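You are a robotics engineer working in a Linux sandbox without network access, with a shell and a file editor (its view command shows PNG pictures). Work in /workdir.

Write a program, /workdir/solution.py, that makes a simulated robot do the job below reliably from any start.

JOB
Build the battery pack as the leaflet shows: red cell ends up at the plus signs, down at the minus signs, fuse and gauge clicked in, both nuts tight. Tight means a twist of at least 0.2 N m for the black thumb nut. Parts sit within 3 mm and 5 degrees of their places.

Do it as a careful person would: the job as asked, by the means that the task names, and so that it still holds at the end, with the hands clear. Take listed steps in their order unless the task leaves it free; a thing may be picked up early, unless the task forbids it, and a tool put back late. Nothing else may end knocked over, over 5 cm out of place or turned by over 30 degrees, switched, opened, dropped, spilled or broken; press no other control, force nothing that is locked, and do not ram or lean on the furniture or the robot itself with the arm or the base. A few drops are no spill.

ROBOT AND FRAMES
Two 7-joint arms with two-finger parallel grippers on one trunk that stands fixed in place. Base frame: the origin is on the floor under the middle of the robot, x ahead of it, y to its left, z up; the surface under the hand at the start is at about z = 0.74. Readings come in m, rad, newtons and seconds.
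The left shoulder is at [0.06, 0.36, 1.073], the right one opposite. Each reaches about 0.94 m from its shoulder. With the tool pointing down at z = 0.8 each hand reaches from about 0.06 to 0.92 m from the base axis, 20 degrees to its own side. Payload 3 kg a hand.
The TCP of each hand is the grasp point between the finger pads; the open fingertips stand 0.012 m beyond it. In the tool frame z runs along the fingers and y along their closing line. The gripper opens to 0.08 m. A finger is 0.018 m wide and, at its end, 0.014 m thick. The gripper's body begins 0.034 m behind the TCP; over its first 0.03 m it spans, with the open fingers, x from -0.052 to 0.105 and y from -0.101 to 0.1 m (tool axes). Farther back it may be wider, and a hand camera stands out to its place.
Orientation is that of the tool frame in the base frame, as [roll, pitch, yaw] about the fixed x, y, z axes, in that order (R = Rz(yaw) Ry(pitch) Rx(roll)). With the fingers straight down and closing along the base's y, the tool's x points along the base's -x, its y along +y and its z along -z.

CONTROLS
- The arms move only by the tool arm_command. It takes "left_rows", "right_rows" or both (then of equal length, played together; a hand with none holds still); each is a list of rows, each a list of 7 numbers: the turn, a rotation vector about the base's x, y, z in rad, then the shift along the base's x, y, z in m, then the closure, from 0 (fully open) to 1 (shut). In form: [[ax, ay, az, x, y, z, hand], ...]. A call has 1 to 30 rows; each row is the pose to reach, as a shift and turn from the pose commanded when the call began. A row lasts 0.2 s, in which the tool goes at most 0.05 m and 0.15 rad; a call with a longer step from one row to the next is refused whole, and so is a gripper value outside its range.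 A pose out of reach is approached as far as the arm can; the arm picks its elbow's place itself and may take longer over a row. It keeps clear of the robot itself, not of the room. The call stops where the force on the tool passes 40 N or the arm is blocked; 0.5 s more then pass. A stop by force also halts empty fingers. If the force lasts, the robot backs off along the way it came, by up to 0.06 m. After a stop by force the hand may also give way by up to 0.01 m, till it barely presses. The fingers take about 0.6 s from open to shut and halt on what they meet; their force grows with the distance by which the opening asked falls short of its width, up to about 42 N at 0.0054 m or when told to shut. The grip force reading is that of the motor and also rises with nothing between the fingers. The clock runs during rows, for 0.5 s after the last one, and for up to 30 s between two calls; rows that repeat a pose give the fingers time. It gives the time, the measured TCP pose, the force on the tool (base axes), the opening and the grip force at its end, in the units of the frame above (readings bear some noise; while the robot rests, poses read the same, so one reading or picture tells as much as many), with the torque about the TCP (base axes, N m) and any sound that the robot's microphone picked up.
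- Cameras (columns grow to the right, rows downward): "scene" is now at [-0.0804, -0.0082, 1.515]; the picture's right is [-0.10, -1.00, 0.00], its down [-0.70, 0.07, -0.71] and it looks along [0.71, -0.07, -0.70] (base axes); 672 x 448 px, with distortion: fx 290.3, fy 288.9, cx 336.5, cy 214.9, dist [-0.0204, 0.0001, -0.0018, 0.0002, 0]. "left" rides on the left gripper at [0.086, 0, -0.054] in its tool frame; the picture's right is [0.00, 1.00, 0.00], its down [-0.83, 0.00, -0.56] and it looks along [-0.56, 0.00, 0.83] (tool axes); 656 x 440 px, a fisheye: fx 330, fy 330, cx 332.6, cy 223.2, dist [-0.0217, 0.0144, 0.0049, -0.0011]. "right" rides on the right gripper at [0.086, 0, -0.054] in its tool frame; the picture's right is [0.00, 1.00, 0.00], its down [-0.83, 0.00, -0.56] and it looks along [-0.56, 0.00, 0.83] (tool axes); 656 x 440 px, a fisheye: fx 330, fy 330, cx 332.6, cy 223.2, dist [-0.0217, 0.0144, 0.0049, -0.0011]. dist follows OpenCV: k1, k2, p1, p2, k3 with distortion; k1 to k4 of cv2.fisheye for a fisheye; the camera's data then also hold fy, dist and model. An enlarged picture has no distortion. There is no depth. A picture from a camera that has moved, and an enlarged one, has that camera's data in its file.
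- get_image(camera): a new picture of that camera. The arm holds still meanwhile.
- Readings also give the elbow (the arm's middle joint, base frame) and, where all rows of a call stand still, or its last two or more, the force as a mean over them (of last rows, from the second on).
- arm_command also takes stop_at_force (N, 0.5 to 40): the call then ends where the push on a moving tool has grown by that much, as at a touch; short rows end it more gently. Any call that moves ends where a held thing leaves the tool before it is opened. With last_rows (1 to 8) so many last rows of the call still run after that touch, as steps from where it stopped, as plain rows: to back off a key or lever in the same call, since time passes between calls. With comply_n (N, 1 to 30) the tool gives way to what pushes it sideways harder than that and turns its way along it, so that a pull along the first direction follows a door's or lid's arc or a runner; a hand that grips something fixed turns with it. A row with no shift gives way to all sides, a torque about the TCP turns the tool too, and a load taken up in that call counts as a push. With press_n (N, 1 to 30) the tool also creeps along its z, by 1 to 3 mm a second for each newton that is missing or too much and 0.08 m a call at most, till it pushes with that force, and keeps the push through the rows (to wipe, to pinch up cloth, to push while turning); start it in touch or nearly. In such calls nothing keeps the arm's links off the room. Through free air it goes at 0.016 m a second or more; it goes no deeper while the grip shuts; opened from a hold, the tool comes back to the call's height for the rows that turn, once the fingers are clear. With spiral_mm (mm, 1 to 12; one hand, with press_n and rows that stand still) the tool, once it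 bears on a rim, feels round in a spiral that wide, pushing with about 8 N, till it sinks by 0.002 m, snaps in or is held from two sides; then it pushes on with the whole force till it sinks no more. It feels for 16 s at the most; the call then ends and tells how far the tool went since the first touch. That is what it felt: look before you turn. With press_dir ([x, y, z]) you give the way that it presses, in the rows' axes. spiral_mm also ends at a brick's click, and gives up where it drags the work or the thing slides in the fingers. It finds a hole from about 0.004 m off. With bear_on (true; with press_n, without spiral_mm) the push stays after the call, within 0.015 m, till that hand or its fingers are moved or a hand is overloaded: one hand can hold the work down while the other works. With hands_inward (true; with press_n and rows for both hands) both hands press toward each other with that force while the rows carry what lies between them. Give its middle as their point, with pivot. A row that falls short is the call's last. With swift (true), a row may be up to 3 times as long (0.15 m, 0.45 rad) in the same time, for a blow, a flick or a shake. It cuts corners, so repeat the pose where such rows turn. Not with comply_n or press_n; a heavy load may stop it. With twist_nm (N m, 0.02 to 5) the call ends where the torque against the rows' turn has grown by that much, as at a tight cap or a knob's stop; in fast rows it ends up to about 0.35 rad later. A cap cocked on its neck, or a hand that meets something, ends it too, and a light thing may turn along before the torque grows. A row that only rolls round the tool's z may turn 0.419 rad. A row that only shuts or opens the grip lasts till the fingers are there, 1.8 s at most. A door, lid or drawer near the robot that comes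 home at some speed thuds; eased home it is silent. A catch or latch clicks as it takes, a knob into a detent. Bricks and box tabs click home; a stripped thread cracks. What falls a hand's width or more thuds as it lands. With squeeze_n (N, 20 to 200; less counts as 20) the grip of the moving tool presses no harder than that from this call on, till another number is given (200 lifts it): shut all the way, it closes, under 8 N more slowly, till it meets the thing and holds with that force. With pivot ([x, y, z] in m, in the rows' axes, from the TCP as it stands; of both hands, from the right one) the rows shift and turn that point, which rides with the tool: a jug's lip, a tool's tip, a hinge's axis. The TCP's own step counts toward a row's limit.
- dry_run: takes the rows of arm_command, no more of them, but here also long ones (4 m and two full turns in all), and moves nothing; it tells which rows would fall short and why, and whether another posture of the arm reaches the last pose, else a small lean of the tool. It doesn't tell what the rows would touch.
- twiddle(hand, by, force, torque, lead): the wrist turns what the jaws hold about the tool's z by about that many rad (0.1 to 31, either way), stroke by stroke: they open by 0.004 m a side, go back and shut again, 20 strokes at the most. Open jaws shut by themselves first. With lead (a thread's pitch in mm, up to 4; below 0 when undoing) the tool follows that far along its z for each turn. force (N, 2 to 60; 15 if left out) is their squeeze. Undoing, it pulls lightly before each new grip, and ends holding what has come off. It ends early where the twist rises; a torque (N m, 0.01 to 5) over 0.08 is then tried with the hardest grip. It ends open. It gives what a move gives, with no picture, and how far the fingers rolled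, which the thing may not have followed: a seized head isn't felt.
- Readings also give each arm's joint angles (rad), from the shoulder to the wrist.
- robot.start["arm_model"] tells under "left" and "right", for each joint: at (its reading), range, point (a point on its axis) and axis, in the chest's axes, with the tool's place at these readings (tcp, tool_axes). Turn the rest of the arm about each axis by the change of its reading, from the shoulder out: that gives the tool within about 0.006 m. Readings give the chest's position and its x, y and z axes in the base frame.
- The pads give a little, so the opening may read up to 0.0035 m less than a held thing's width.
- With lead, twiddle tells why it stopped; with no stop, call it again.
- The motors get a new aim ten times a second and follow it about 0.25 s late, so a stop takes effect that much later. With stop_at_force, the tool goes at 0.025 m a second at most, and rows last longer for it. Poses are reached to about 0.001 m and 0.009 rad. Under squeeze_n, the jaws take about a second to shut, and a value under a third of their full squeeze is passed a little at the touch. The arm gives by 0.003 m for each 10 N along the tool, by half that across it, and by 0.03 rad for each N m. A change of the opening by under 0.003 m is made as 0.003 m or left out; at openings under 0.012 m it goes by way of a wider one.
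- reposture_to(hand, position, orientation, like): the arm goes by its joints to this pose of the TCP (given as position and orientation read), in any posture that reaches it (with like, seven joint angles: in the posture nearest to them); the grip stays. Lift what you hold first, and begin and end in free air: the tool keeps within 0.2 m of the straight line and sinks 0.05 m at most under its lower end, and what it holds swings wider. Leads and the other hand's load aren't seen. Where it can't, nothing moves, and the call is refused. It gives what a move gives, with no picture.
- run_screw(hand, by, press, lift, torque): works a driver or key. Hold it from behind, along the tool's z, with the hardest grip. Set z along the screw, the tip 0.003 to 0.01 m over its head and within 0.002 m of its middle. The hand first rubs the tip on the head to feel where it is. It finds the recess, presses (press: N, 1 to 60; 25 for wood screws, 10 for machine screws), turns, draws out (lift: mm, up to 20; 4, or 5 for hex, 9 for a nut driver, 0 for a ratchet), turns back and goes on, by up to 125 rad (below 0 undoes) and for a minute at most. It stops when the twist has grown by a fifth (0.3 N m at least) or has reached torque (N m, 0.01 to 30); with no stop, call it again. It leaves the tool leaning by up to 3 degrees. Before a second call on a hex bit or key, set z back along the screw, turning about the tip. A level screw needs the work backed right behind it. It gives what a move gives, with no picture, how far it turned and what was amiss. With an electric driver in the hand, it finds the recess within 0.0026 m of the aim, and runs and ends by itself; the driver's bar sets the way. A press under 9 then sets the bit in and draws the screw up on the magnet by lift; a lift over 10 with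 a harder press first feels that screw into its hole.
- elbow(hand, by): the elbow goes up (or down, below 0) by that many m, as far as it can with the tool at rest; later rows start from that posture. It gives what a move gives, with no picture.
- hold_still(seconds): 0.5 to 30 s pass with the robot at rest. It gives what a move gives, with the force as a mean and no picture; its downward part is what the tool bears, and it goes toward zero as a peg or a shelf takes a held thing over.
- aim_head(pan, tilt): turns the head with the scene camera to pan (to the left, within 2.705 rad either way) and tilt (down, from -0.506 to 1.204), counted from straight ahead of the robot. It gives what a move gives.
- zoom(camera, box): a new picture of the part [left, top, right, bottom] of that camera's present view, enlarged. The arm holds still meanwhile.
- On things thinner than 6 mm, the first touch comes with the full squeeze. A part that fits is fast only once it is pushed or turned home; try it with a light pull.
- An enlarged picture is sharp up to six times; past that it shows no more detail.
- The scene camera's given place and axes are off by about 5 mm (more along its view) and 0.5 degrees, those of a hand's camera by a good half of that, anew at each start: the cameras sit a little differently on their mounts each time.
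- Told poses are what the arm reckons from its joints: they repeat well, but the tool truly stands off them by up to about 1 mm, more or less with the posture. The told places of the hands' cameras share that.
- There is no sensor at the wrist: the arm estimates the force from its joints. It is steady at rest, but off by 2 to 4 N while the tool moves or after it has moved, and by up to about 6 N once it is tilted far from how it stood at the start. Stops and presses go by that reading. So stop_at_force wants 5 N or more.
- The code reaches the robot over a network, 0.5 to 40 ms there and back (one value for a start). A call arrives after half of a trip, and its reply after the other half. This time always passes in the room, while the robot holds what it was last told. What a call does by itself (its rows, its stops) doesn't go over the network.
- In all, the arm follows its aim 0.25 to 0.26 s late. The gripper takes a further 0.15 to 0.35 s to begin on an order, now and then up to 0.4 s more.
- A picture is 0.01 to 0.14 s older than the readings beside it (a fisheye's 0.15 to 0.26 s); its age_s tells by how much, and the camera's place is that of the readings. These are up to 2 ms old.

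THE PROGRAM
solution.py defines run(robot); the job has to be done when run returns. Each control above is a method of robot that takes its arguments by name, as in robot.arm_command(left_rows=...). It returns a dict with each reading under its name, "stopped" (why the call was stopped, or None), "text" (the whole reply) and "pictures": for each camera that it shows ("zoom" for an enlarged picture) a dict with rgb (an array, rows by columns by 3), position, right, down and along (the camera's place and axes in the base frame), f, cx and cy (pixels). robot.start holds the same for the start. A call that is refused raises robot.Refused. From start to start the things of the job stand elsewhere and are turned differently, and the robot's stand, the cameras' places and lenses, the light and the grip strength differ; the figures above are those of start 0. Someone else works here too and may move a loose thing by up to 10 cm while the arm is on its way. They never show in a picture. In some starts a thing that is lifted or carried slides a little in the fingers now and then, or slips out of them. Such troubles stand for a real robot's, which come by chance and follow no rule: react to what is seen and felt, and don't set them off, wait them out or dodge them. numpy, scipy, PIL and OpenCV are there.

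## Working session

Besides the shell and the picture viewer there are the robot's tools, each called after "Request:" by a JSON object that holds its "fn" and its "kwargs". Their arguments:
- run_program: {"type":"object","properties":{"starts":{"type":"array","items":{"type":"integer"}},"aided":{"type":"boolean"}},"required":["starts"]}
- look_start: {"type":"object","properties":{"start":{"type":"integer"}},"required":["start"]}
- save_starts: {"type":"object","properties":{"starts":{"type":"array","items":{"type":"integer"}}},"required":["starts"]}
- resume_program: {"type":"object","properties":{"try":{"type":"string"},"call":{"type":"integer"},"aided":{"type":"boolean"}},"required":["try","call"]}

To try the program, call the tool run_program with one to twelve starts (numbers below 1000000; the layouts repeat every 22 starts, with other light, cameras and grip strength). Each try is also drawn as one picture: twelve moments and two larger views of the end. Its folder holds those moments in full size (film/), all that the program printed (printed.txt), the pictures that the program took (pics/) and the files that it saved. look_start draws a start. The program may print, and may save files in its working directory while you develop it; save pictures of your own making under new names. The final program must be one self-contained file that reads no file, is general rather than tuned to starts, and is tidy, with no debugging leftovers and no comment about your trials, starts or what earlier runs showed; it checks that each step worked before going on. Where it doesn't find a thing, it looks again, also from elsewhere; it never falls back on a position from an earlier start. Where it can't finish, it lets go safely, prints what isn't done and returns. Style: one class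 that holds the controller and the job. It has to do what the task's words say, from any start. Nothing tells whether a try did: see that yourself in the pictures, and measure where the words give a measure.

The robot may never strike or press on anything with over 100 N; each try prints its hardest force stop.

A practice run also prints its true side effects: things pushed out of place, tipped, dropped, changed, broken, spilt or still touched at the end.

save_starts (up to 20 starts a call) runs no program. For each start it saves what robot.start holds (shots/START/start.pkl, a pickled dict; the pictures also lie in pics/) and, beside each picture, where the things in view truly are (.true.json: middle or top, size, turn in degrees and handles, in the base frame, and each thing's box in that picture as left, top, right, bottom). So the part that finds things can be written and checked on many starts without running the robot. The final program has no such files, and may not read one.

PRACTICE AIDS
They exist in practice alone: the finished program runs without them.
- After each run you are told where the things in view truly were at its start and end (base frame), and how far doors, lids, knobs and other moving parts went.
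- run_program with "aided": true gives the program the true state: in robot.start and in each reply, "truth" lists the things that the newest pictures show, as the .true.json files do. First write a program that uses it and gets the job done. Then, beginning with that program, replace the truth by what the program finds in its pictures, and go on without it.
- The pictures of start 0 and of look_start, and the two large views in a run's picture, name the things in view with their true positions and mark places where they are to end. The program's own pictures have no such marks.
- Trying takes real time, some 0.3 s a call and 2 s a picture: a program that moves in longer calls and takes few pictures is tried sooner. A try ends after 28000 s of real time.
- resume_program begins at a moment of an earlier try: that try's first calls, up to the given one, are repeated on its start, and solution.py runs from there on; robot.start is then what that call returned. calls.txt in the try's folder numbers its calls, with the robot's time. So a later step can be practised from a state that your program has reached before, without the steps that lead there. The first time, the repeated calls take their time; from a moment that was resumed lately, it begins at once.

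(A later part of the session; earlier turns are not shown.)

```bash
cd /workdir; cat src/i_job.py src/z_run.py
```

```text
    # ------------------------------------------------------------ the job

    def steps(self, base):
        """The leaflet's steps as (name, kind, seats), for a holder that stands at base."""
        bases = dict.fromkeys(SEATS, base) | dict(holder=self.holder)
        return [(name, kind, [bases[kind] @ pose(np.append(at, SEATS[kind]) * MM) @ stand for at in places])
                for name, kind, places, stand in STEPS]

    def loose(self, kind, seat):
        """The parts that are yet to be fitted; of the cells, those that stand the wrong way up come last."""
        parts = [part for part in self.parts if part["kind"] == kind and not part["built"]]
        return [part for part in parts if kind != "cell" or part["place"][2, 2] * seat[2, 2] > -0.5] or parts

    def vacant(self, kind, seats):
        """The seats in which no part has been built in."""
        return [seat for seat in seats if not any(
            part["built"] and part["kind"] == kind and np.linalg.norm(part["place"][:2, 3] - seat[:2, 3]) < 0.008
            for part in self.parts)]

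    def goals(self, kind, seats):
        """The places over these seats at which a part may be let go, with their costs."""
        lifts = np.array(self.kinds[kind].get("lifts", [0])) * MM
        return (np.array([shifted(seat, lift * Z) for seat in seats for lift in lifts]),
                np.tile(lifts - lifts[0], len(seats)) / 0.01)

    def next_hop(self, kind, seats):
        """The best hop that brings a loose part of this kind nearer to one of the seats, or clears its way."""
        parts = self.loose(kind, seats[0])
        parts = [part for part in parts if part["place"][2, 3] > self.holder[2, 3] + 0.037
                 and np.linalg.norm((part["place"] - seats[0])[:2, 3]) < 0.1] or parts
        for planner in (lambda part: self.plan(part, *self.goals(kind, seats)),
                        lambda part: self.askew(kind, part["place"]) > 10 and self.turn_over(part),
                        self.unblock, self.turn_over):
            hops = list(filter(None, map(planner, parts)))
            if hops:
                return min(hops, key=lambda hop: hop["cost"])
        return None

    def move_aside(self, part, aside=lambda places: np.ones(len(places), bool)):
        """The best hop of a part to a free place, among those that aside allows."""
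        seats = [seat for _, kind, seats in self.steps(self.holder) if kind == part["kind"] for seat in seats]
        return self.plan(part, *self.goals(part["kind"], seats), aside)

    def access(self, part, without=(), extra=()):
        """The least cost of taking a part in any way, with the hand and the tool's pose for that."""
        facts, relief = self.kinds[part["kind"]], self.relief([part, *without], extra)
        ways = [facts[name] for name in ("grips", "rough") if name in facts]
        if self.askew(part["kind"], part["place"]) > 10:
            ways.append(self.grabs(part))
        options = [(cost.min(), hand, tools.reshape(-1, 4, 4)[cost.argmin()]) for grips in ways
                   for hand, cost, tools in zip(self.SIDES, *self.taking(part, grips, relief))]
        return min(options, key=lambda option: option[0])

    def unblock(self, part):
        """A hop that takes a neighbour out of the way of the hand that is to take this part; None if none does."""
        empty = sum(other["built"] for other in self.parts) == 1
        others = [other for other in self.parts
                  if other is not part and (not other["built"] or empty and other["kind"] == "holder")]
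        others.sort(key=lambda other: np.linalg.norm((other["place"] - part["place"])[:2, 3]))
        enough = min(self.access(part)[0] - 1, 100)
        for group in [[other] for other in others[:4]] + [others[:count] for count in (2, 3, 4, 6, None)]:
            cost, hand, tool = self.access(part, group)
            fingers = cKDTree(carry(tool, np.vstack([self.finger_points(0.04), self.palm_skin])))
            wrist = cKDTree(self.posture(hand, tool[None])[0][0])

            def room(other, places):
                points = carry(places, self.kinds[other["kind"]]["skin"])
                return np.minimum(fingers.query(points)[0], wrist.query(points)[0] - BALL - 0.01).min(-1)

            blocking = [other for other in group if cost < enough and room(other, other["place"]) < 0.02]
            for least, other in product((0.035, 0.02), blocking):
                hop = self.move_aside(other, lambda places: room(other, places) > least)
                if hop:
                    return hop
        return None

    def make_room(self):
        """Moves the parts that the growing pack would put out of reach, while the holder can still give way."""
        kinds, pack = [], []
        for _, kind, seats in self.steps(self.holder):
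            for _ in range(6):
                gone = [part for part in self.parts if part["kind"] in kinds]
                shut_in = [part for part in self.loose(kind, seats[0]) if kind not in ("holder", "cell")
                           and self.access(part, gone, pack)[0] > min(self.access(part)[0] + HOP, 100)]
                hop = shut_in and (self.move_aside(shut_in[0]) or self.unblock(shut_in[0]))
                if not hop:
                    break
                self.perform(hop)
            kinds.append(kind)
            pack += [(self.models[kind], seat) for seat in seats]

    def deliver(self, hop):
        """Brings the held part to the hop's place, by the means that suit it."""
        hand, place, kind, holder = hop["hand"], hop["place"], hop["part"]["kind"], self.the("holder")
        if hop["purpose"] == "stage":
            self.set_down(hand, place, hop["rough"])
        elif kind == "holder":
            self.set_down(hand, place, False)
            self.let_go(hand, hop["width"] + PLAY)
            self.rub_in(hand, holder)
        elif hop["purpose"] == "nest" and kind == "fuse":
            stand = dict(kind="stand", place=self.spot(*FUSE_STAND))
            self.plug(hand, stand, inverse(stand["place"]) @ place)
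        elif hop["purpose"] == "nest":
            self.put(hand, place, min(self.scenery, key=lambda item: np.linalg.norm((item[1] - place)[:2, 3])))
        elif kind == "nut":
            self.screw_on(hand, place, hop["width"] + PLAY)
        elif kind in SOCKETS:
            self.plug(hand, self.the("board"), inverse(holder["place"] @ pose(SEATS["board"] * MM * Z)) @ place)
        elif kind == "link":
            self.put(hand, place, (self.models["frame"], holder["place"] @ pose(SEATS["frame"] * MM * Z)))
        else:
            self.put(hand, place, self.item(holder))

    def resting(self, hop, seats):
        """Where a part should come to rest when it is let go at the end of a hop."""
        kind, place = hop["part"]["kind"], hop["place"]
        if hop["purpose"] == "goal":
            seat = min(seats, key=lambda seat: np.linalg.norm((seat - place)[:2, 3]))
            return pose(seat[:3, 3], place[:3, :3])
        return self.spot(*FUSE_STAND) if hop["purpose"] == "nest" and kind == "fuse" else place

    def locate(self, part, place, views):
        """Fits a part that has just been let go near this place; returns where it is and how well that matches."""
        kind, loosely = part["kind"], len(views) > 1
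        spread = (2, 2, 3 if loosely else 0.4, 2 + 3 * loosely, 2 + 3 * loosely, 4)
        guesses = [place] + [part["place"]] * loosely
        if kind == "nut":
            guesses = [guess @ turned for guess in guesses for turned in spun([0, 10, 20])]
        others = self.around(place[:3, 3], part)
        return max((self.fit(self.models[kind], guess, views, others, spread, finest=0.6 if kind == "nut" else 0.3)
                    for guess in guesses), key=lambda finding: finding[1])

    def review(self, hop, seats, delivered):
        """Looks at how the part has come to lie; it counts as built only if it is seen in its seat."""
        part, kind = hop["part"], hop["part"]["kind"]
        near = np.linalg.norm((part["place"] - hop["place"])[:2, 3]) < 0.01
        arrived = delivered or near and kind not in FASTENERS
        place = self.resting(hop, seats) if arrived else part["place"]
        middle, radius = self.middle(kind, place), self.kinds[kind]["radius"] + 0.012
        found, match = self.locate(part, place, [self.snap(hop["hand"], middle, radius)])
        aloft = not arrived and self.gap(self.relief([part])[5], place, self.kinds[kind]["skin"]) > 0.02
        if not aloft and (match < 0.45 or not self.sits(kind, found, place)):
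            views = [self.look(middle, radius, 0.2, (0.45, side, -1)) for side in (0.55, -0.55)]
            found, match = self.locate(part, place, list(filter(None, views))) if any(views) else (found, match)
        if match < 0.4 or aloft:
            self.forget(part)
        else:
            part["built"] = arrived and hop["purpose"] == "goal" and self.sits(kind, found, place)
            part["place"] = found if arrived and hop["purpose"] == "goal" else self.settled(kind, found)

    def sits(self, kind, place, seat):
        """Whether a part at this place is well within the bounds of its seat."""
        moved, turned = self.apart(kind, place, seat)
        return moved < 2.5 * MM and turned < 0.7 if kind == "holder" else moved < 4 * MM and turned < 5

    def perform(self, hop, seats=()):
        """Carries out a hop. After a mishap the part is set down, or looked for, and left for a new try."""
        hand, taken, delivered = hop["hand"], False, False
        try:
            taken = self.take(hop)
            if taken:
                hop["part"]["built"] = False
                self.deliver(hop)
                self.let_go(hand, hop["width"] + PLAY)
                delivered = True
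        except RuntimeError as mishap:
            print(mishap)
            hop["part"]["failed"].append(hop["take"])
            if self.held[hand]:
                self.hold_on(hand)
        if taken:
            self.retire(self.OTHER[hand])
            self.rise(hand, 0.045)
            self.review(hop, seats, delivered)

    def hold_on(self, hand):
        """Empties a hand after a mishap: what it still holds is set down on the mat."""
        try:
            self.play(hand, [self.aim[hand]] * 4)
            if self.opening(hand) > 2 * MM:
                self.park(hand)
        except RuntimeError:
            self.play(hand, [self.aim[hand]] * 4)
            if self.opening(hand) > 2 * MM:
                raise
        self.let_go(hand, self.opening(hand) + 0.03 * bool(self.held[hand]))

    def carry_out(self, step):
        """Fills the seats of one of the leaflet's steps."""
        name, kind, seats = self.steps(self.the("holder")["place"])[step]
        for _ in range(12 + 4 * len(seats)):
            for part in self.loose(kind, seats[0]):
                part["built"] = kind not in FASTENERS and any(
                    self.sits(kind, part["place"], seat) for seat in self.vacant(kind, seats))
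            if not self.vacant(kind, seats):
                return
            hop = self.next_hop(kind, self.vacant(kind, seats))
            if hop is None:
                raise RuntimeError(f"there is no way to fit the {name}")
            self.perform(hop, seats)
        if self.vacant(kind, seats):
            raise RuntimeError(f"too many tries at the {name}")

    def build(self):
        """Does the whole job, and tells what is left undone if it can't."""
        step = 0
        try:
            self.survey()
            self.make_room()
            for step in range(len(STEPS)):
                self.carry_out(step)
            print("The pack is built.")
        except Exception as trouble:
            print(f"Stopped: {trouble}. Not done: {', '.join(name for name, *_ in STEPS[step:])}.")
        for hand in self.SIDES:
            try:
                if self.held[hand]:
                    self.hold_on(hand)
                self.retire(hand)
            except (RuntimeError, self.robot.Refused) as trouble:
                print(f"The {hand} hand could not be cleared: {trouble}.")


def run(robot):
    PackBuilder(robot).build()
```

```bash
cd /workdir; cat src/c_robot.py
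```

```text
class PackBuilder:
    """Finds the kit with the hand cameras, plans grips round what stands in the way, and builds the pack."""

    SIDES = {"left": 1, "right": -1}
    OTHER = {"left": "right", "right": "left"}
    CORNER, CELLS = np.array([0.2, -0.95]), (1050, 1700)    # the relief's corner, and its cells of 1 mm

    def __init__(self, robot):
        self.robot, self.now = robot, robot.start
        self.models = make_models()
        self.kinds = make_kinds(self.models)
        self.finger = shape([(solid, ANY, None) for solid in FINGER])
        self.palm = shape([(solid, ANY, None) for solid in PALM[:1]], spacing=50)
        self.finger_skin = skin([solid * MM for solid in FINGER], 4.5 * MM)
        self.palm_skin = np.vstack([skin([solid * MM for solid in PALM[:4]], 10 * MM),
                                    skin([solid * MM for solid in PALM[4:]], 25 * MM)])
        for kind, facts in self.kinds.items():
            self.prepare(kind, facts)
        self.chest = pose(robot.start["chest position"])
        self.arms = {hand: {name: np.array(value) for name, value in robot.start["arm_model"][hand].items()}
                     for hand in self.SIDES}
        self.offset = {hand: np.zeros(3) for hand in self.SIDES}
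        self.aim = {hand: self.tool(hand) for hand in self.SIDES}
        self.closure = dict.fromkeys(self.SIDES, 0.0)
        self.lens = {hand: robot.start["pictures"][hand] for hand in self.SIDES}
        self.mount = {hand: inverse(self.tool(hand)) @ self.told_pose(self.lens[hand]) for hand in self.SIDES}
        self.skew = {hand: pose() for hand in self.SIDES}
        self.arrivals = dict.fromkeys(self.SIDES, 1)
        self.held = dict.fromkeys(self.SIDES)
        self.holder, self.scenery, self.parts, self.mat_colour = None, [], [], {}

    def sift(self, kind, grips, firm=0):
        """Keeps the grips in which the hand clears the part itself; all but the first few are weak ones."""
        frames, widths, costs = map(np.array, zip(*grips))
        points = carry(frames, self.palm_skin[self.palm_skin[:, 2] > -0.06])
        clear = (widths < 0.08 - PLAY) & np.all([(points @ planes[:, :3].T + planes[:, 3]).max(2).min(1) > 3 * MM
                                                 for planes in self.models[kind]["planes"][:2]], 0)
        return dict(frames=frames[clear], widths=widths[clear], costs=costs[clear], weak=np.flatnonzero(clear) >= firm)

    def prepare(self, kind, facts):
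        """Notes a part's grips and measures."""
        model = self.models[kind]
        facts["grips"] = self.sift(kind, facts["firm"] + facts.get("weak", []), len(facts["firm"]))
        facts.update({name: self.sift(kind, facts[name]) for name in ("rough", "touch") if name in facts})
        facts["spins"] = spun(np.arange(facts["turns"]) * 360 / facts["turns"])
        facts["skin"] = skin([corners[::1 + len(corners) // 24] for corners in model["corners"]], 10 * MM)
        facts["middle"] = (model["extent"].min(0) + model["extent"].max(0)) / 2
        facts["radius"] = np.linalg.norm(model["extent"] - facts["middle"], axis=1).max()

    # ------------------------------------------------------------ the robot

    def call(self, control, **arguments):
        """Uses one of the robot's controls, and keeps its newest readings."""
        reply = getattr(self.robot, control)(**arguments)
        if "left_position" in reply:
            self.now = reply
        return reply

    def tool(self, hand):
        """The measured pose of a tool."""
        axes = Rotation.from_euler("xyz", self.now[hand + "_orientation"]).as_matrix()
        return pose(self.now[hand + "_position"] + self.offset[hand], axes)

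    def opening(self, hand):
        return self.now[hand + "_width"]

    def force(self, hand):
        return np.array(self.now[hand + "_ft_force"])

    def shoulder(self, hand):
        return carry(self.chest, self.arms[hand]["point"][0])

    def joints(self, hand):
        return np.array(self.now[hand + "_joint angles"])

    def rows(self, hand, poses):
        """Tool poses as rows for arm_command."""
        start = self.aim[hand]
        return [[*map(float, turn_of(goal[:3, :3] @ start[:3, :3].T)), *map(float, goal[:3, 3] - start[:3, 3]),
                 self.closure[hand]] for goal in poses]

    def play(self, hand, poses, **options):
        """Takes the tool through these poses, one a row; returns why it was stopped, or None."""
        poses = list(poses)
        while poses:
            poses = self.straight(self.aim[hand], poses[0], 0.048)[:-1] + poses
            turned = np.linalg.norm(turn_of(np.array(poses[:30])[:, :3, :3] @ self.aim[hand][:3, :3].T), axis=1)
            count = max(1, np.argmax(np.append(turned > 2.8, True)))
            reply = self.call("arm_command", **{hand + "_rows": self.rows(hand, poses[:count])}, **options)
            self.aim[hand], poses = poses[count - 1], poses[count:]
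            miss = inverse(self.aim[hand]) @ self.tool(hand)
            give = (3 + np.linalg.norm(self.force(hand))) * MM
            if reply["stopped"] or "press_n" in options or np.linalg.norm(miss[:3, 3]) > give \
                    or np.linalg.norm(turn_of(miss)) > 0.04:
                self.aim[hand], self.arrivals[hand] = self.tool(hand), 0 if "press_n" in options else 2
            if reply["stopped"] and self.held[hand] and "left the tool" in reply["stopped"]:
                raise RuntimeError(f"the {self.held[hand][0]['kind']} slipped out of the fingers")
            if reply["stopped"]:
                return reply["stopped"]
        return None

    def settle(self, hand):
        """In free air the readings scatter about the commanded pose, so their mean tells where that is."""
        self.arrivals[hand] += 1
        miss = inverse(self.aim[hand]) @ self.tool(hand)
        share = 1 / self.arrivals[hand]
        self.aim[hand] = self.aim[hand] @ pose(share * miss[:3, 3], turn(share * turn_of(miss)))

    def straight(self, start, goal, step=0.04):
        """The poses of a straight move."""
        shift, angle = goal[:3, 3] - start[:3, 3], turn_of(goal[:3, :3] @ start[:3, :3].T)
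        count = int(max(np.linalg.norm(shift) / step, np.linalg.norm(angle) / 0.135)) + 1
        shares = np.arange(1, count + 1)[:, None] / count
        return list(pose(start[:3, 3] + shares * shift, turn(shares * angle) @ start[:3, :3]))

    def glide(self, hand, goal, step=0.04, rest=0, **options):
        """Moves a tool straight to a pose, and rests there for so many rows."""
        return self.play(hand, self.straight(self.aim[hand], goal, step) + [goal] * rest, **options)

    def set_jaws(self, hand, opening):
        self.closure[hand] = float(np.clip(1 - opening / 0.08, 0, 1))
        self.play(hand, [self.aim[hand]])

    @staticmethod
    def told_pose(picture):
        """The camera's pose as a picture tells it."""
        left, _, right = np.linalg.svd(np.array([picture["right"], picture["down"], picture["along"]]).T)
        return pose(picture["position"], left @ right)

    def eye(self, hand, tools):
        """The camera's true pose at each of these tool poses."""
        return tools @ self.mount[hand] @ self.skew[hand]

    def snap(self, hand, point, radius):
        """An undistorted picture of what lies within radius of point."""
        lens, local = self.lens[hand], carry(inverse(self.eye(hand, self.tool(hand))), point)
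        size = np.array(lens["rgb"].shape[1::-1], float)
        centre = [lens["cx"], lens["cy"]] + lens["f"] * unit(local[:2]) * np.arccos(unit(local)[2])
        half = np.clip(lens["f"] * np.arctan(radius / np.linalg.norm(local)), 45, size[1] / 2 - 1)
        centre = np.clip(centre, half, size - half)
        picture = self.call("zoom", camera=hand, box=[*map(float, centre - half), *map(float, centre + half)])
        return self.view_of(hand, picture["pictures"]["zoom"])

    def view_of(self, hand, picture):
        """A picture with its camera's true pose, and the parts of the hand that screen things in it."""
        told, tool = shifted(self.told_pose(picture), self.offset[hand]), self.tool(hand)
        fingers = [(self.finger, tool @ side @ pose(Y * self.opening(hand) / 2)) for side in spun([0, 180])]
        return dict(hand=hand, told=told, pose=told @ self.skew[hand], tool=tool, f=picture["f"],
                    centre=np.array([picture["cx"], picture["cy"]]), screens=fingers + [(self.palm, tool)],
                    log=np.log(picture["rgb"].astype(np.float32) + 12))

    # ------------------------------------------------------------ reach and clearance

    def posture(self, hand, tools):
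        """The arm at each of these tool poses with its elbow up: the places of the balls that stand for its wrist,
        how far it is from full stretch, and the wrist's bend (a sine), roll and twist (in degrees)."""
        along = tools[:, :3, 2]
        flange = tools[:, :3, 3] - 0.207 * along - self.shoulder(hand)
        offset = 0 * along
        for _ in range(4):
            wrist = flange - 0.088 * offset
            span, outward = np.linalg.norm(wrist, axis=1), unit(wrist * [1, 1, 0])
            pitch = (np.arccos(np.clip((span ** 2 + 0.0476) / (0.7856 * span), -1, 1))
                     - np.arcsin(wrist[:, 2] / span) + 0.2116)
            forearm = outward * np.cos(pitch)[:, None] - np.outer(np.sin(pitch), Z)
            normal, hinge = np.cross(Z, outward), np.cross(forearm, along)
            bend = (hinge * normal).sum(1)
            hinge = unit(hinge * np.sign(bend)[:, None] + 0.15 * normal)
            offset = unit(np.cross(along, hinge))
        wrist = flange - 0.088 * offset
        inward = self.SIDES[hand] * np.cross(along, offset)
        balls = (self.shoulder(hand) + wrist)[:, None] + BALLS @ np.stack([inward, forearm], 1)
        roll = np.arccos(np.clip((hinge * normal).sum(1), -1, 1))
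        twist = np.arctan2(-(offset * tools[:, :3, 1]).sum(1), -(offset * tools[:, :3, 0]).sum(1))
        twist = abs(wrapped(twist + self.SIDES[hand] * 45 * DEG))
        return balls, REACH - np.linalg.norm(wrist, axis=1), bend, roll / DEG, twist / DEG

    def headroom(self, relief, balls):
        """How high the wrist stands over the things below it."""
        return (balls[..., 2] - self.height(relief["ball"], balls)).min(-1)

    def strain(self, hand, tools, relief, margin=6 * MM):
        """How ill the arm takes each of these tool poses; infinite if it can't, or if the wrist would touch things."""
        balls, spare, bend, roll, twist = self.posture(hand, tools)
        room = self.headroom(relief, balls)
        cost = (np.maximum(0, (22 * MM - spare) / (16 * MM)) ** 2 + np.maximum(0, (30 * MM - room) / (15 * MM)) ** 2
                + np.minimum(0, (bend + 0.25) / 0.15) ** 2 + np.minimum(0, (bend - 0.15) * (25 + roll) / 18) ** 2
                + (roll / 85) ** 2 + (roll / 65) ** 8 + 0.3 * (twist / 150) ** 4 + ((twist + roll / 2) / 162) ** 20)
        able = (spare > margin) & (room > margin) & (bend > -0.48) & (roll < 70) & (twist < 152)
        return np.where(able, cost, np.inf)

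    def raise_relief(self, heights, model, place):
        """Raises the heights to the top of a model."""
        for corners in model["corners"]:
            corners = carry(place, corners)
            planes = np.unique(ConvexHull(corners).equations.round(5), axis=0)
            planes[:, 3] -= 0.5 * MM * np.linalg.norm(planes[:, :2], axis=1)
            low = np.clip((corners[:, :2].min(0) - self.CORNER) / MM - 1, 0, self.CELLS).astype(int)
            high = np.clip((corners[:, :2].max(0) - self.CORNER) / MM + 3, 0, self.CELLS).astype(int)
            x, y = (self.CORNER[k] + MM * np.arange(low[k], high[k]) for k in (0, 1))
            top, bottom = np.full((len(x), len(y)), np.inf), np.full((len(x), len(y)), -np.inf)
            for a, b, c, d in planes:
                level = -(a * x[:, None] + b * y + d) / (c if abs(c) > 1e-6 else 1e-6)
                top, bottom = (top, np.maximum(bottom, level)) if c < -1e-6 else (np.minimum(top, level), bottom)
            patch = heights[low[0]:high[0], low[1]:high[1]]
            patch[:] = np.maximum(patch, np.where(top >= bottom, np.minimum(top, corners[:, 2].max()), 0))

    def relief(self, without=(), extra=()):
        """Maps of the height of all that stands on the table, widened by nothing, 1, 5 and 14 mm,
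        and of the least height for the middle of one of the wrist's balls."""
        heights = self.ground.copy()
        for model, place in [self.item(part) for part in self.parts
                             if not any(part is other for other in without)] + list(extra):
            self.raise_relief(heights, model, place)
        maps = {reach: widened(heights, reach) for reach in (0, 1, 5, 14)}
        coarse = maps[14][2::5, 2::5]
        maps["ball"] = np.maximum(widened(coarse, 5) + BALL, widened(coarse, 9) + 0.7 * BALL).repeat(5, 0).repeat(5, 1)
        return maps

    def height(self, heights, points):
        """What a map of heights holds below these points."""
        index = np.clip((points[..., :2] - self.CORNER) / MM + 0.5, 0, np.subtract(self.CELLS, 1)).astype(int)
        return heights[index[..., 0], index[..., 1]]

    def gap(self, heights, frames, points):
        """For each frame, the least height of these points in it over a map."""
        world = carry(frames, points)
        return (world[..., 2] - self.height(heights, world)).min(-1)

    def finger_points(self, openings):
        """Points on both fingers, in the tool's frame."""
        one = self.finger_skin + np.multiply.outer(openings, Y / 2)[..., None, :]
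        return np.concatenate([one, one * [1, -1, 1]], -2)

    def crowding(self, relief, tools, openings):
        """How near the hand comes to things at each of these poses; infinite if it touches them."""
        cost = np.zeros(len(tools))
        for chunk in np.array_split(np.arange(len(tools)), len(tools) // 500 + 1):
            for palm, reach, least, price in ((False, 1, 0.2, np.inf), (True, 5, 2, np.inf), (False, 5, 0, 0.7),
                                              (True, 14, 6, 0.5)):
                chunk = chunk[np.isfinite(cost[chunk])]
                points = self.palm_skin if palm else self.finger_points(openings[chunk])
                cost[chunk[self.gap(relief[reach], tools[chunk], points) < least * MM]] += price
        return cost

    # ------------------------------------------------------------ moving through the room

    def chain(self, hand, joints):
        """The tool's pose at these joint angles, a point on each joint's axis, and those axes."""
        arm = self.arms[hand]
        turns = turn(arm["axis"] * (joints - arm["at"])[:, None])
        links = pose(arm["point"] - np.einsum("kij,kj->ki", turns, arm["point"]), turns)
        frames = np.array(list(accumulate(links, np.matmul, initial=self.chest)))[1:]
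        points, axes = (np.einsum("kij,kj->ki", frames[:, :3, :3], arm[name]) for name in ("point", "axis"))
        return frames[-1] @ pose(arm["tcp"], arm["tool_axes"].T), points + frames[:, :3, 3], axes

    def contortion(self, hand, joints):
        """How far the elbow has swung from its highest place, or the upper arm has rolled; 1 is too far to stay."""
        shoulder, elbow, wrist = self.chain(hand, joints)[1][[0, 3, 4]]
        level = unit(np.cross(Z, wrist - shoulder))
        swivel = np.arctan2((elbow - shoulder) @ level, (elbow - shoulder) @ np.cross(unit(wrist - shoulder), level))
        return max(abs(swivel) / (20 * DEG), abs(joints[2]) / 0.6)

    def rehearse(self, hand, poses, relief):
        """How ill the arm would follow these poses, turning its joints as little as it can, as it does.

        Up to 1 is well, and from 2 on it must not be tried."""
        joints, (lowest, highest), ill = self.joints(hand), self.arms[hand]["range"].T, 0.0
        for goal in poses:
            for _ in range(12):
                tool, points, axes = self.chain(hand, joints)
                miss = np.append((goal - tool)[:3, 3], turn_of(goal @ inverse(tool)))
                if np.linalg.norm(miss) < MM:
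                    break
                slopes = np.hstack([np.cross(axes, tool[:3, 3] - points), axes])
                joints = np.clip(joints + slopes @ np.linalg.solve(slopes.T @ slopes + 1e-4 * np.eye(6), miss),
                                 lowest, highest)
            room = self.headroom(relief, points[4] - self.SIDES[hand] * BALLS @ axes[[5, 4]])
            spare, play = REACH - np.linalg.norm(points[4] - points[0]), np.minimum(joints - lowest, highest - joints)
            ill = max(ill, np.linalg.norm(miss) / (3 * MM), 2 - room / (15 * MM), 2.3 - spare / (5 * MM),
                      1.4 - play.min() / 0.25, self.contortion(hand, joints) / 1.4, abs(joints[4]) / 1.7)
            if ill >= 2:
                break
        return ill

    def route(self, hand, goal, relief, opening):
        """Poses that lead up, over all that is in the way and down to the goal; None if none do."""
        start, points = self.aim[hand], np.vstack([self.finger_points(opening), self.palm_skin])
        if self.held[hand]:
            part, grip = self.held[hand]
            points = np.vstack([points, carry(inverse(grip), self.kinds[part["kind"]]["skin"])])
        swings, yaws = zip(*map(swing_and_yaw, (start, goal)))
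        middles = [np.arctan2(*(end[:3, 3] - self.shoulder(hand))[1::-1]) - self.SIDES[hand] * 45 * DEG
                   for end in (start, goal)]
        yaws = [middle + wrapped(yaw - middle) for yaw, middle in zip(yaws, middles)]
        share = np.linspace(0, 1, 61)
        bump = np.minimum(1, 4 * np.minimum(share, 1 - share))
        near = np.linalg.norm(goal[:2, 3] - start[:2, 3]) < 0.05 and abs(yaws[1] - yaws[0]) < 0.5
        options = []
        for sway, pull, righting in product((0, 0.3, -0.3), (0, 0.05, -0.06, 0.12), (0, 0.5, 1)):
            places = start[:3, 3] + np.outer(share, goal[:3, 3] - start[:3, 3])
            inward = bump[:, None] * unit((self.shoulder(hand) - places) * [1, 0.5, 0])
            swing = (swings[0] + np.outer(share, swings[1] - swings[0])) * (1 - righting * bump)[:, None]
            places, swing = places + pull * inward, swing + sway * inward
            path = pose(places, attitude(swing, yaws[0] + share * (yaws[1] - yaws[0])))
            lift = np.maximum(10 * MM - self.gap(relief[14], path, points),
                              35 * MM - self.headroom(relief, self.posture(hand, path)[0]))
            if not near:
                lift = np.maximum(lift, MAT_TOP + 0.075 - carry(path, points)[..., 2].min(1))
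            path[:, 2, 3] = self.envelope(share, places[:, 2] + np.maximum(lift, 0))
            if path[:, 2, 3].max() < max(start[2, 3], goal[2, 3], 0.97) + 0.03:
                up = self.straight(start, path[0]) + [path[0]] if path[0, 2, 3] > start[2, 3] + MM else []
                down = [path[-1]] + self.straight(path[-1], goal) if path[-1, 2, 3] > goal[2, 3] + MM else []
                poses = up + self.paced(path) + down
                ill = self.rehearse(hand, poses, relief)
                if ill <= 1:
                    return poses
                options += [(ill + 0.3 * abs(sway) + abs(pull) + 0.05 * righting, poses)] * int(ill < 2)
        return min(options, key=lambda option: option[0])[1] if options else None

    @staticmethod
    def paced(path):
        """The poses along a path that lie one row apart."""
        steps = np.hstack([np.diff(path[:, :3, 3], axis=0), turn_of(path[1:] @ np.linalg.inv(path[:-1]))])
        rows = np.linalg.norm(steps.reshape(-1, 2, 3), axis=2) / (0.042, 0.13)
        length = np.append(0, np.cumsum(rows.max(1) + 1e-6))
        marks = np.interp(np.linspace(0, length[-1], int(length[-1]) + 2)[1:], length, np.arange(len(path)))
        index = np.minimum(marks.astype(int), len(steps) - 1)
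        return [nudged(path[k], (mark - k) * steps[k]) for k, mark in zip(index, marks)]

    @staticmethod
    def envelope(share, heights):
        """The lowest arch that lies over all the heights."""
        hull = ConvexHull(np.stack([np.append(share, [0, 1]), np.append(heights, [0, 0])], 1))
        index = np.sort(hull.vertices[hull.vertices < len(share)])
        return np.interp(share, share[index], heights[index])

    def home(self, hand):
        """The pose at which a hand is out of the way."""
        limit = -1 if self.holder is None else round(self.holder[1, 3] - WALL + 0.15, 1)
        return pose((0.42, max(limit, 0.42 * self.SIDES[hand]), 1.03), DOWN)

    def follow(self, hand, poses):
        """Goes along a route, and raises the elbow if it has strayed sideways."""
        stop = self.play(hand, poses + poses[-1:] * 2)
        if stop:
            self.rise(hand, 0.04)
            raise RuntimeError(f"the {hand} hand was stopped on its way: {stop}")
        if self.contortion(hand, self.joints(hand)) > 0.8:
            self.call("elbow", hand=hand, by=0.1)
            self.aim[hand], self.arrivals[hand] = self.tool(hand), 1
        if np.any(self.aim[hand] != poses[-1]):
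            self.glide(hand, poses[-1], rest=2)

    def surroundings(self, hand):
        """The relief of all but what this hand holds."""
        return self.relief([self.held[hand][0]] if self.held[hand] else [])

    def retire(self, hand):
        """Takes a hand out of the way, by its joints if there is no other route, and unwinds its arm there."""
        home = self.home(hand)
        if np.linalg.norm(self.aim[hand] - home) > 0.05:
            poses = self.route(hand, home, self.surroundings(hand), self.opening(hand))
            if poses:
                self.follow(hand, poses)
            else:
                self.rise(hand, max(0, home[2, 3] - self.aim[hand][2, 3]))
        if np.linalg.norm(self.aim[hand] - home) > 0.05 or self.contortion(hand, self.joints(hand)) > 1:
            self.call("reposture_to", hand=hand, position=list(home[:3, 3] - self.offset[hand]),
                      orientation=[np.pi, 0, np.pi], like=[0, -0.5, 0, 2.7, 0, 1, 0])
            self.aim[hand], self.arrivals[hand] = self.tool(hand), 1

    def approach(self, hand, goal, opening=None):
        """Moves a hand, and what it holds, to a pose in free air; the other hand gets out of the way first.

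        Returns whether it has got there."""
        self.retire(self.OTHER[hand])
        relief, widest = self.surroundings(hand), max(self.opening(hand), opening or 0)
        poses = self.route(hand, goal, relief, widest)
        if poses is None:
            self.retire(hand)
            poses = self.route(hand, goal, relief, widest)
        if poses is None:
            return False
        if opening is not None:
            self.closure[hand] = float(np.clip(1 - opening / 0.08, 0, 1))
        self.follow(hand, poses)
        self.settle(hand)
        return np.linalg.norm(self.tool(hand)[:3, 3] - goal[:3, 3]) < 12 * MM

    def travel(self, hand, goal, opening=None):
        """Like approach, for a pose that has to be reached."""
        if not self.approach(hand, goal, opening):
            raise RuntimeError(f"there is no way for the {hand} hand")

    def viewpoints(self, hand, point, distance, relief, flattest=32):
        """Tool poses from which the hand's camera looks at a point, with their costs."""
        yaw, pitch = (grid.ravel() for grid in np.meshgrid(np.arange(-180, 180, 15) * DEG,
                                                           np.arange(-24, flattest + 1, 8) * DEG))
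        tools = pose(axes=turn(np.outer(yaw, Z)) @ turn(np.outer(-pitch, Y)) @ DOWN)
        eyes = self.eye(hand, tools)
        tools = shifted(tools, point - distance * unit(eyes[:, :3, 2] - 0.12 * eyes[:, :3, 1]) - eyes[:, :3, 3])
        cost = self.strain(hand, tools, relief, 10 * MM)
        points = np.vstack([self.finger_points(0.08), self.palm_skin])
        lowest = carry(tools, points)[..., 2].min(1)
        cost[(self.gap(relief[14], tools, points) < 15 * MM) | (lowest < MAT_TOP + 0.075)] = np.inf
        turned = np.linalg.norm(turn_of(tools[:, :3, :3] @ self.aim[hand][:3, :3].T), axis=1)
        return tools, cost + 0.15 * turned

    def look_from(self, hand, point, radius, distance, sight):
        """A picture of a point, seen as nearly along sight as the arm allows; None if it can't be seen."""
        tools, cost = self.viewpoints(hand, point, distance, self.relief())
        cost += 6 * np.linalg.norm(unit(point - self.eye(hand, tools)[:, :3, 3]) - unit(np.array(sight)), axis=1)
        for index in np.argsort(cost)[:3]:
            if np.isfinite(cost[index]) and self.approach(hand, tools[index], 0.08):
                return self.snap(hand, point, radius)
        return None
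```

```bash
cd /workdir; cat src/e_survey.py
```

```text
    # ------------------------------------------------------------ finding the kit

    def spot(self, x, y, z=0.0):
        """A frame at this place, given in mm in the holder's frame."""
        return self.holder @ pose(np.multiply((x, y, z), MM))

    def lay_out(self):
        """Sets the things that stay in place by the holder's place, and maps their heights."""
        self.scenery = [(self.models["rails"], self.holder), (self.models["stand"], self.spot(*FUSE_STAND))]
        self.scenery += [(self.models["foam"], self.spot(*at)) for at in FOAMS]
        self.floor = np.full(self.CELLS, self.holder[2, 3] - 8 * MM, np.float32)
        self.raise_relief(self.floor, self.models["mat"], self.holder)
        self.ground = self.floor.copy()
        self.ground[:, :max(0, int((self.holder[1, 3] - WALL - self.CORNER[1]) / MM))] = 2
        for model, place in self.scenery + [self.leaflet]:
            self.raise_relief(self.ground, model, place)

    def the(self, kind):
        """The one part of this kind."""
        for part in self.parts:
            if part["kind"] == kind:
                return part
        raise RuntimeError(f"the {kind} is lost")

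    def item(self, part):
        """A part as (model, place)."""
        return self.models[part["kind"]], part["place"]

    def find_holder(self):
        """Looks for the holder from high above, from one place after another."""
        self.ground = np.full(self.CELLS, MAT_TOP + 0.12, np.float32)
        model = self.models["holder"]
        for hand, x, y in (("right", 0.75, -0.05), ("left", 0.75, 0.15), ("right", 0.75, -0.3), ("right", 0.55, 0)):
            self.travel(hand, pose((x - 0.19, y, 1.05), DOWN), 0.08)
            view = self.snap(hand, np.array([x, y, MAT_TOP]), 0.3)
            grid = np.mgrid[x - 0.18:x + 0.18:0.003, y - 0.24:y + 0.24:0.003, MAT_TOP:1].reshape(3, -1).T
            scores, places = self.search(model, pose(), view, grid, [-90], 2 * MM)
            place, share = self.fit(model, places[scores.argmax()], [view], spread=(8, 8, 5, 0.5, 0.5, 5), reach=6)
            if share > 0.55:
                self.holder, self.parts = place, [dict(kind="holder", place=place, built=True, failed=[])]
                self.leaflet = (shape([(np.vstack([oblong(600, 200, 0, (0, 250)), oblong(600, 150, 320, (0, 275))]),
                                        ANY, None)], spacing=50), shifted(place, -8 * MM * Z))
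                return self.lay_out()
        raise RuntimeError("the holder was not found")

    def calibrate(self, hand):
        """Finds how the hand's camera truly sits, from pictures of the holder all round.

        The right arm's readings fix the holder's place; the left arm's are made to agree with them there."""
        model, centre, seen = self.models["holder"], pose(0.05 * Z), []
        for sight in [(1, 0, -0.8), (0.3, 1, -1), (0, 0, -1), (0.3, -1, -1)][::-self.SIDES[hand]]:
            view = self.look_from(hand, self.spot(0, 0, 45)[:3, 3], 0.1, 0.24, sight)
            if view:
                place, _ = self.fit(model, self.holder, [view], spread=(8, 8, 8, 1, 1, 2), reach=6)
                place, share = self.fit(model, place, [view], spread=(4, 4, 4, 1, 1, 1), reach=4)
                if share > 0.6:
                    seen.append((view["told"], inverse(view["pose"]) @ place @ centre))
        if len(seen) < 2:
            raise RuntimeError(f"the {hand} camera does not show the holder")
        square = shifted(spun(-90), (*self.holder[:2, 3], MAT_TOP))

        def misses(values):
            back, skew = inverse(nudged(square, values[:6]) @ centre), nudged(pose(), values[6:])
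            errors = [back @ told @ skew @ found for told, found in seen]
            errors = [np.append(error[:3, 3] / (0.3 * MM), turn_of(error) / (0.1 * DEG)) for error in errors]
            return np.append(errors, values / spreads((10, 10, 0.5, 0.05, 0.05, 0.1, 2.5, 2.5, 2.5, 0.3, 0.3, 0.3)))

        values = least_squares(misses, np.zeros(12), loss="soft_l1", f_scale=2, x_scale=MM).x
        place, self.skew[hand] = nudged(square, values[:6]), nudged(pose(), values[6:])
        if hand == "right":
            self.holder = self.the("holder")["place"] = place
            self.lay_out()
        self.offset[hand] = (self.holder - place)[:3, 3]
        self.aim[hand] = shifted(self.aim[hand], self.offset[hand])

    def find_leaflet(self, views):
        """Finds the card that stands behind the mat, so that the hands can keep off it."""
        model, best = self.models["leaflet"], 0.5
        spots = carry(self.holder, np.mgrid[-150:150:4, 140:260:4, -6:-5].reshape(3, -1).T * MM)
        for view in views:
            scores, places = self.search(model, spun(-90), view, spots, np.arange(-14, 15, 2), 3 * MM)
            place, share = self.fit(model, places[scores.argmax()], views, spread=(8, 8, 1, 1, 1, 3), reach=6)
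            if share > best:
                best, self.leaflet = share, (model, place)
        self.lay_out()

    def colour_at(self, view, points):
        """The log(R, G, B) that a picture shows at these points; not a number outside it."""
        pixel = self.pixels(view, points).reshape(-1, 1, 2).astype(np.float32)
        return cv2.remap(view["log"], pixel, None, cv2.INTER_LINEAR, borderValue=(np.nan,) * 3).reshape(-1, 3)

    def tinted(self, view, colour):
        """The picture's pixels that have a colour (mix, least value, share), judged against the mat's."""
        colours = self.colour_at(view, carry(self.holder, np.mgrid[-370:370:6, -180:130:6, 0:1].reshape(3, -1).T * MM))
        colours = colours[np.isfinite(colours[:, 0])]
        if len(colours) > 1000 or view["hand"] not in self.mat_colour:
            self.mat_colour[view["hand"]] = np.median(colours, 0)
        return np.float32((view["log"] - self.mat_colour[view["hand"]]) @ np.float32(colour[0]) > colour[1])

    def footprint(self, view, items):
        """The picture's pixels that these (model, place) cover."""
        mask = np.zeros(view["log"].shape[:2], np.uint8)
        for model, place in items:
            for corners in model["corners"]:
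                points = carry(place, corners)
                if carry(inverse(view["pose"]), points)[:, 2].min() > 0.01:
                    cv2.fillConvexPoly(mask, cv2.convexHull(self.pixels(view, points).round().astype(np.int32)), 1)
        return mask

    def around(self, point, but=None, reach=0.17):
        """The (model, place) of the things near a point."""
        items = self.scenery + [self.item(part) for part in self.parts if part is not but]
        return [item for item in items if np.linalg.norm(item[1][:2, 3] - point[:2]) < reach]

    def field(self, view, step):
        """A grid of points on the mat and the table below a camera."""
        eye = view["pose"][:3, 3]
        grid = np.mgrid[eye[0] - 0.4:eye[0] + 0.4:step, eye[1] - 0.4:eye[1] + 0.4:step, 0:1].reshape(3, -1).T
        grid[:, 2] = self.height(self.floor, grid)
        on_table = carry(inverse(self.holder), grid)[:, 1] > -0.23
        return grid[on_table & (self.height(self.ground, grid) < MAT_TOP + 0.03)]

    def guesses(self, kind, view, but=None, rests=()):
        """Places at which a picture may show a part of this kind, resting as usual or in these ways."""
        model, facts, guesses = self.models[kind], self.kinds[kind], []
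        known = [self.item(part) for part in self.parts if part is not but]
        colour = facts["colours"][0]
        fixed = [self.leaflet] + self.scenery * (kind != "cell")
        mask = self.tinted(view, colour) * (1 - self.footprint(view, view["screens"] + known + fixed))
        step = 4 * MM if facts["radius"] > 0.05 else 2 * MM
        eye, grid = view["pose"][:3, 3], self.field(view, step)
        for rest in list(rests) or facts["rests"]:
            if kind == "cell":
                guesses += [self.spot(*at, 32.5) @ rest for at in FOAMS]
            extent = carry(rest, model["extent"])
            spots, width = grid - extent[:, 2].min() * Z, np.ptp(extent, axis=0)[:2].min()
            dense = cv2.blur(mask, (int(width * view["f"] / (eye[2] - MAT_TOP)) + 1,) * 2)
            pixel = self.pixels(view, spots + carry(rest, facts["middle"])[2] * Z)
            spots = spots[ndimage.map_coordinates(dense, pixel.T[::-1], order=0) > colour[2]]
            if not len(spots):
                continue
            arc = 360 / facts["turns"] if abs(rest[2, 2]) > 0.5 else 360
            yaws = [0] if arc < 20 else np.arange(0, arc, min(12, 1.5 * step / facts["radius"] / DEG))
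            scores, places = self.search(model, rest, view, spots, yaws, 0.6 * step, known)
            for _ in range(facts["count"] + 2):
                if scores.max() < 0.25:
                    break
                place = places[scores.argmax()]
                guesses.append(place)
                if kind in LOPSIDED:
                    guesses.append(place @ spun(180))
                scores[np.linalg.norm(spots - place[:3, 3], axis=1) < 0.6 * width] = 0
        return [guess for guess in guesses
                if abs(self.pixels(view, guess[:3, 3]) / mask.shape[::-1] - 0.5).max() < 0.55]

    def stain(self, kind, view, but=None):
        """The pixels of a part's colour that no known thing of a like colour accounts for."""
        facts = self.kinds[kind]
        alike = [(model, place) for model, place in self.around(view["pose"][:3, 3], but, 0.6) + [self.leaflet]
                 if any(model is self.models[name] for name in facts["like"])]
        known = cv2.dilate(self.footprint(view, view["screens"] + alike), np.ones((7, 7)))
        return self.tinted(view, facts["colours"][0]) * (1 - known)

    def blot(self, kind, view):
        """The place over which a picture shows most of a part's stain; None if there is too little."""
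        facts, spots = self.kinds[kind], self.field(view, 3 * MM)
        spots[:, 2] = self.height(self.relief()[5], spots) + 0.008
        width = girth(self.models[kind]["extent"] / MM) * view["f"] / (view["pose"][2, 3] - MAT_TOP)
        dense = cv2.blur(self.stain(kind, view), (int(width) + 1,) * 2)
        shares = ndimage.map_coordinates(dense, self.pixels(view, spots).T[::-1], order=0)
        scores = (shares + 2 * spots[:, 2]) * (shares > 0.4) * (spots[:, 2] < MAT_TOP + 0.15)
        return pose(spots[scores.argmax()] - facts["middle"]) if scores.any() else None

    def tumbles(self, kind, point, views, but=None):
        """Places near a point at which these pictures may show a part that has fallen and lies any way round."""
        facts, heights, random = self.kinds[kind], self.relief([but])[0], np.random.default_rng(0)
        points = facts["skin"][random.permutation(len(facts["skin"]))[:60]] - facts["middle"]
        stains = []
        for view in views:
            pixel = view["f"] * MM / np.linalg.norm(point - view["pose"][:3, 3])
            stain = self.stain(kind, view, but)
            stains.append(sum(cv2.GaussianBlur(stain, (0, 0), blur * pixel) for blur in (1.5, 5)) / 2)
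        reach = facts["radius"] + 0.02
        places = pose(point + random.uniform(-reach, reach, (6000, 3)), Rotation.random(6000, random).as_matrix())
        places[::2, :3, :3] = (spun(random.uniform(0, 360, 3000)) @ FACES[random.integers(6, size=3000)])[:, :3, :3]
        for scatter in (1, 0.6, 0.4, 0.25, 0.15, 0.1):
            places[:, 2, 3] -= self.gap(heights, places, points) * np.where(scatter > 0.5, 1, 0.5)
            world = carry(places, 0.85 * points)
            scores = np.mean([ndimage.map_coordinates(stain, self.pixels(view, world).T[::-1], order=0)
                              for stain, view in zip(stains, views)], (0, 1)) - 2 * places[:, 2, 3]
            best = places[np.argsort(-scores)[:60]]
            places = np.repeat(best, 30, 0)
            places = pose(places[:, :3, 3] + random.normal(0, scatter * reach / 5, (1800, 3)),
                          turn(random.normal(0, scatter * 0.3, (1800, 3))) @ places[:, :3, :3])
            places[::30] = best
        halves = [pose(), *pose(axes=turn(np.pi * np.eye(3)))]
        return [place @ half @ pose(-facts["middle"]) for place in best[[0, 20]] for half in halves]

    def settled(self, kind, place):
        """The place of a part that seems to lie flat on the mat or the table, set exactly so."""
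        facts, corners = self.kinds[kind], self.models[kind]["extent"]
        floor = self.height(self.ground, carry(place, facts["skin"])).max()
        if kind == "cell" and abs(place[2, 2]) < 0.99:
            place = place @ spun(np.arctan2(place[2, 1], place[2, 0]) / DEG)
        up = np.round(place[2, :3])
        level = nudged(place, np.append(0 * X, np.cross(place[:3, :3] @ unit(up), Z)), pose(self.middle(kind, place)))
        level = shifted(level, (floor - carry(level, corners)[:, 2].min()) * Z)
        return level if abs(carry(level, corners) - carry(place, corners))[:, 2].max() < 2.5 * MM else place

    def examine(self, kind, place, views, but=None, reach=4, coloured=True, freely=False):
        """Fits a part that is at rest to the pictures; returns its place and how well it matches."""
        model, facts = self.models[kind], self.kinds[kind]
        others = self.around(place[:3, 3], but)
        rise, tilt = (3, 6) if freely or facts["radius"] > 0.05 or len(views) > 1 else (0.05, 0.05)
        yaw = 0.01 if kind == "cell" and abs(place[2, 2]) > 0.9 else 8
        place, share = self.fit(model, place, views, others, (6, 6, rise, tilt, tilt, yaw), reach,
                                finest=0.6 if kind == "nut" else 0.3)
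        top = carry(place, model["extent"])[:, 2].max()
        taller = [(other, where) for other, where in others if carry(where, other["extent"])[:, 2].max() > top]
        inside = [self.footprint(view, [(model, place)]) * (1 - self.footprint(view, taller + view["screens"]))
                  for view in views]
        fill = min(sum((self.tinted(view, colour) * mask).sum() for view, mask in zip(views, inside)) / colour[2]
                   for colour in facts["colours"]) / (1 + sum(mask.sum() for mask in inside))
        seen = max(self.outline(model, place, view, others)["seen"] for view in views)
        if seen < 0.3 or kind == "cell" and not self.right_way_round(place, views[0]):
            return place, 0.0
        return place, share * min(1, fill if coloured else 1) * min(1, 0.5 + 0.7 * seen)

    def right_way_round(self, place, view):
        """Whether the end of a cell that faces the camera is red just if it should be."""
        end = np.sign(carry(inverse(place), view["pose"][:3, 3])[2])
        colours = self.colour_at(view, carry(place, circle(11.4, 32.2 * end) * MM))
        return abs(place[2, 2]) < 0.9 or (np.median(colours @ MIXES[RED]) > 0.25) == (end > 0)

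    def plausible(self, kind, place, but=None):
        """Whether a part could lie at this place: borne by something, unlike those printed on the leaflet,
        and not inside another thing."""
        points = carry(place, np.vstack([self.kinds[kind]["skin"], self.kinds[kind]["middle"]]))
        gaps = [self.gap(self.floor, pose(), points)]
        for model, where in self.around(place[:3, 3], but):
            local = carry(inverse(where), points)
            gaps.append(min((local @ planes[:, :3].T + planes[:, 3]).max(1).min() for planes in model["planes"]))
            if gaps[-1] < -3 * MM and model is not self.models["foam"]:
                return False
        return min(gaps) < 8 * MM and all(np.linalg.norm((part["place"] - place)[:3, 3]) > 0.015
                                          for part in self.parts if part["kind"] == kind and part is not but)

    def missing(self):
        """The kinds of which not all parts have been found."""
        return [kind for kind, facts in self.kinds.items()
                if sum(part["kind"] == kind for part in self.parts) < facts["count"]]

    def middle(self, kind, place):
        return carry(place, self.kinds[kind]["middle"])

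    def look(self, point, radius, distance, sight):
        """A picture of a point by the hand on its side, or else by the other."""
        for hand in sorted(self.SIDES, key=lambda hand: -self.SIDES[hand] * point[1]):
            view = None if self.held[hand] else self.look_from(hand, point, radius, distance, sight)
            if view:
                return view
        return None

    def study(self, kind, place, but=None):
        """Looks closely from two sides; returns how the part lies there and how well that matches."""
        facts, middle = self.kinds[kind], self.middle(kind, place)
        views = [self.look(middle, facts["radius"] + 0.02, 0.2, (0.45, side, -1)) for side in (0.55, -0.55)]
        views = [view for view in views if view]
        if not views:
            return place, 0.0
        guesses = [place] + [guess for view in views for guess in self.guesses(kind, view, but)]
        guesses = [guess for guess in guesses if self.plausible(kind, guess, but)]
        best = max([(place, 0.0)] + [self.examine(kind, guess, views, but) for guess in guesses],
                   key=lambda finding: finding[1])
        if best[1] < 0.55:
            guesses = [guess for view in views if kind in SOCKETS for guess in self.guesses(kind, view, but, FACES)]
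            fallen = [self.examine(kind, guess, views, but) for guess in guesses]
            fallen += [self.examine(kind, guess, views, but, 6) for guess in self.tumbles(kind, middle, views, but)]
            best = max([best] + [(where, 0.9 * match) for where, match in fallen], key=lambda finding: finding[1])
        for change in np.random.default_rng(0).normal(0, spreads((2, 2, 2, 8, 8, 8)), (20, 6)):
            if 0.2 < best[1] < 0.65:
                guess = nudged(best[0], change, pose(self.middle(kind, best[0])))
                best = max(best, self.examine(kind, guess, views, but), key=lambda finding: finding[1])
        if kind == "gauge":
            body = best[0] @ pose(6.5 * MM * Z)
            guesses = [nudged(best[0], np.append(0 * X, X * roll * DEG), body) @ half
                       for roll in (0, 90, 180, 270) for half in spun([0, 180])]
            best = max([best] + [self.examine(kind, guess, views, but, 2) for guess in guesses],
                       key=lambda finding: finding[1])
        return best

    def scan(self, views):
        """Adds the missing parts that these pictures show; small and doubtful ones get a closer look."""
        findings = {kind: [] for kind in self.missing()}
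        for kind, found in findings.items():
            for view in sorted(views, key=lambda view: -self.tinted(view, self.kinds[kind]["colours"][0]).sum()):
                if kind in self.missing():
                    reach = 6 if self.kinds[kind]["radius"] > 0.05 else 3
                    found += [self.examine(kind, guess, [view], reach=reach) for guess in self.guesses(kind, view)]
                    found.sort(key=lambda finding: -finding[1])
                    self.admit(kind, found, 0.8)
            self.admit(kind, found, 0.57)
        for kind, found in findings.items():
            tried = []
            for place, match in found:
                middle = self.middle(kind, place)
                if match > 0.2 and len(tried) < 3 and kind in self.missing() and self.plausible(kind, place) \
                        and all(np.linalg.norm(middle - other) > 0.02 for other in tried):
                    tried.append(middle)
                    self.admit(kind, [self.study(kind, place)], 0.45, studied=True)

    def admit(self, kind, findings, least, studied=False):
        """Takes the findings (place, match) that match better than least for parts; plugs only once studied."""
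        for place, match in findings if studied or kind not in ("fuse", "gauge") else []:
            if match > least and kind in self.missing() and self.plausible(kind, place):
                self.parts.append(dict(kind=kind, place=self.settled(kind, place), built=False, failed=[]))

    def survey(self):
        """Finds the holder, calibrates both hand cameras on it, and finds the leaflet and all loose parts."""
        self.find_holder()
        views = []
        for hand, columns in (("right", (120, 380)), ("left", (-100, -310))):
            self.calibrate(hand)
            for column, y in ((0, 80), (1, 80), (1, -95), (0, -95)):
                views.append(self.look_from(hand, self.spot(columns[column], y, 10)[:3, 3], 0.18, 0.32, (0.3, 0, -1)))
        self.find_leaflet([view for view in views[::4] if view])
        self.scan([view for view in views if view])
        self.seek(self.holder[:3, 3])

    def seek(self, point):
        """Looks for what is missing from ever other places, beginning over this point."""
        stations = [self.spot(x, y)[:3, 3] for x in range(-420, 500, 180) for y in (110, -30, -170)]
        stations.sort(key=lambda station: np.linalg.norm(station - point))
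        looks = [(point, (0.3, side, -1)) for side in (0, 0.6, -0.6)]
        for point, sight in looks + [(station, (0.1, side, -1)) for side in (0, 0.5) for station in stations]:
            view = self.missing() and self.look(point, 0.15, 0.28, sight)
            if view:
                self.scan([view])
                for kind in self.missing():
                    place = self.blot(kind, view)
                    if place is not None:
                        self.admit(kind, [self.study(kind, place)], 0.45, studied=True)
```

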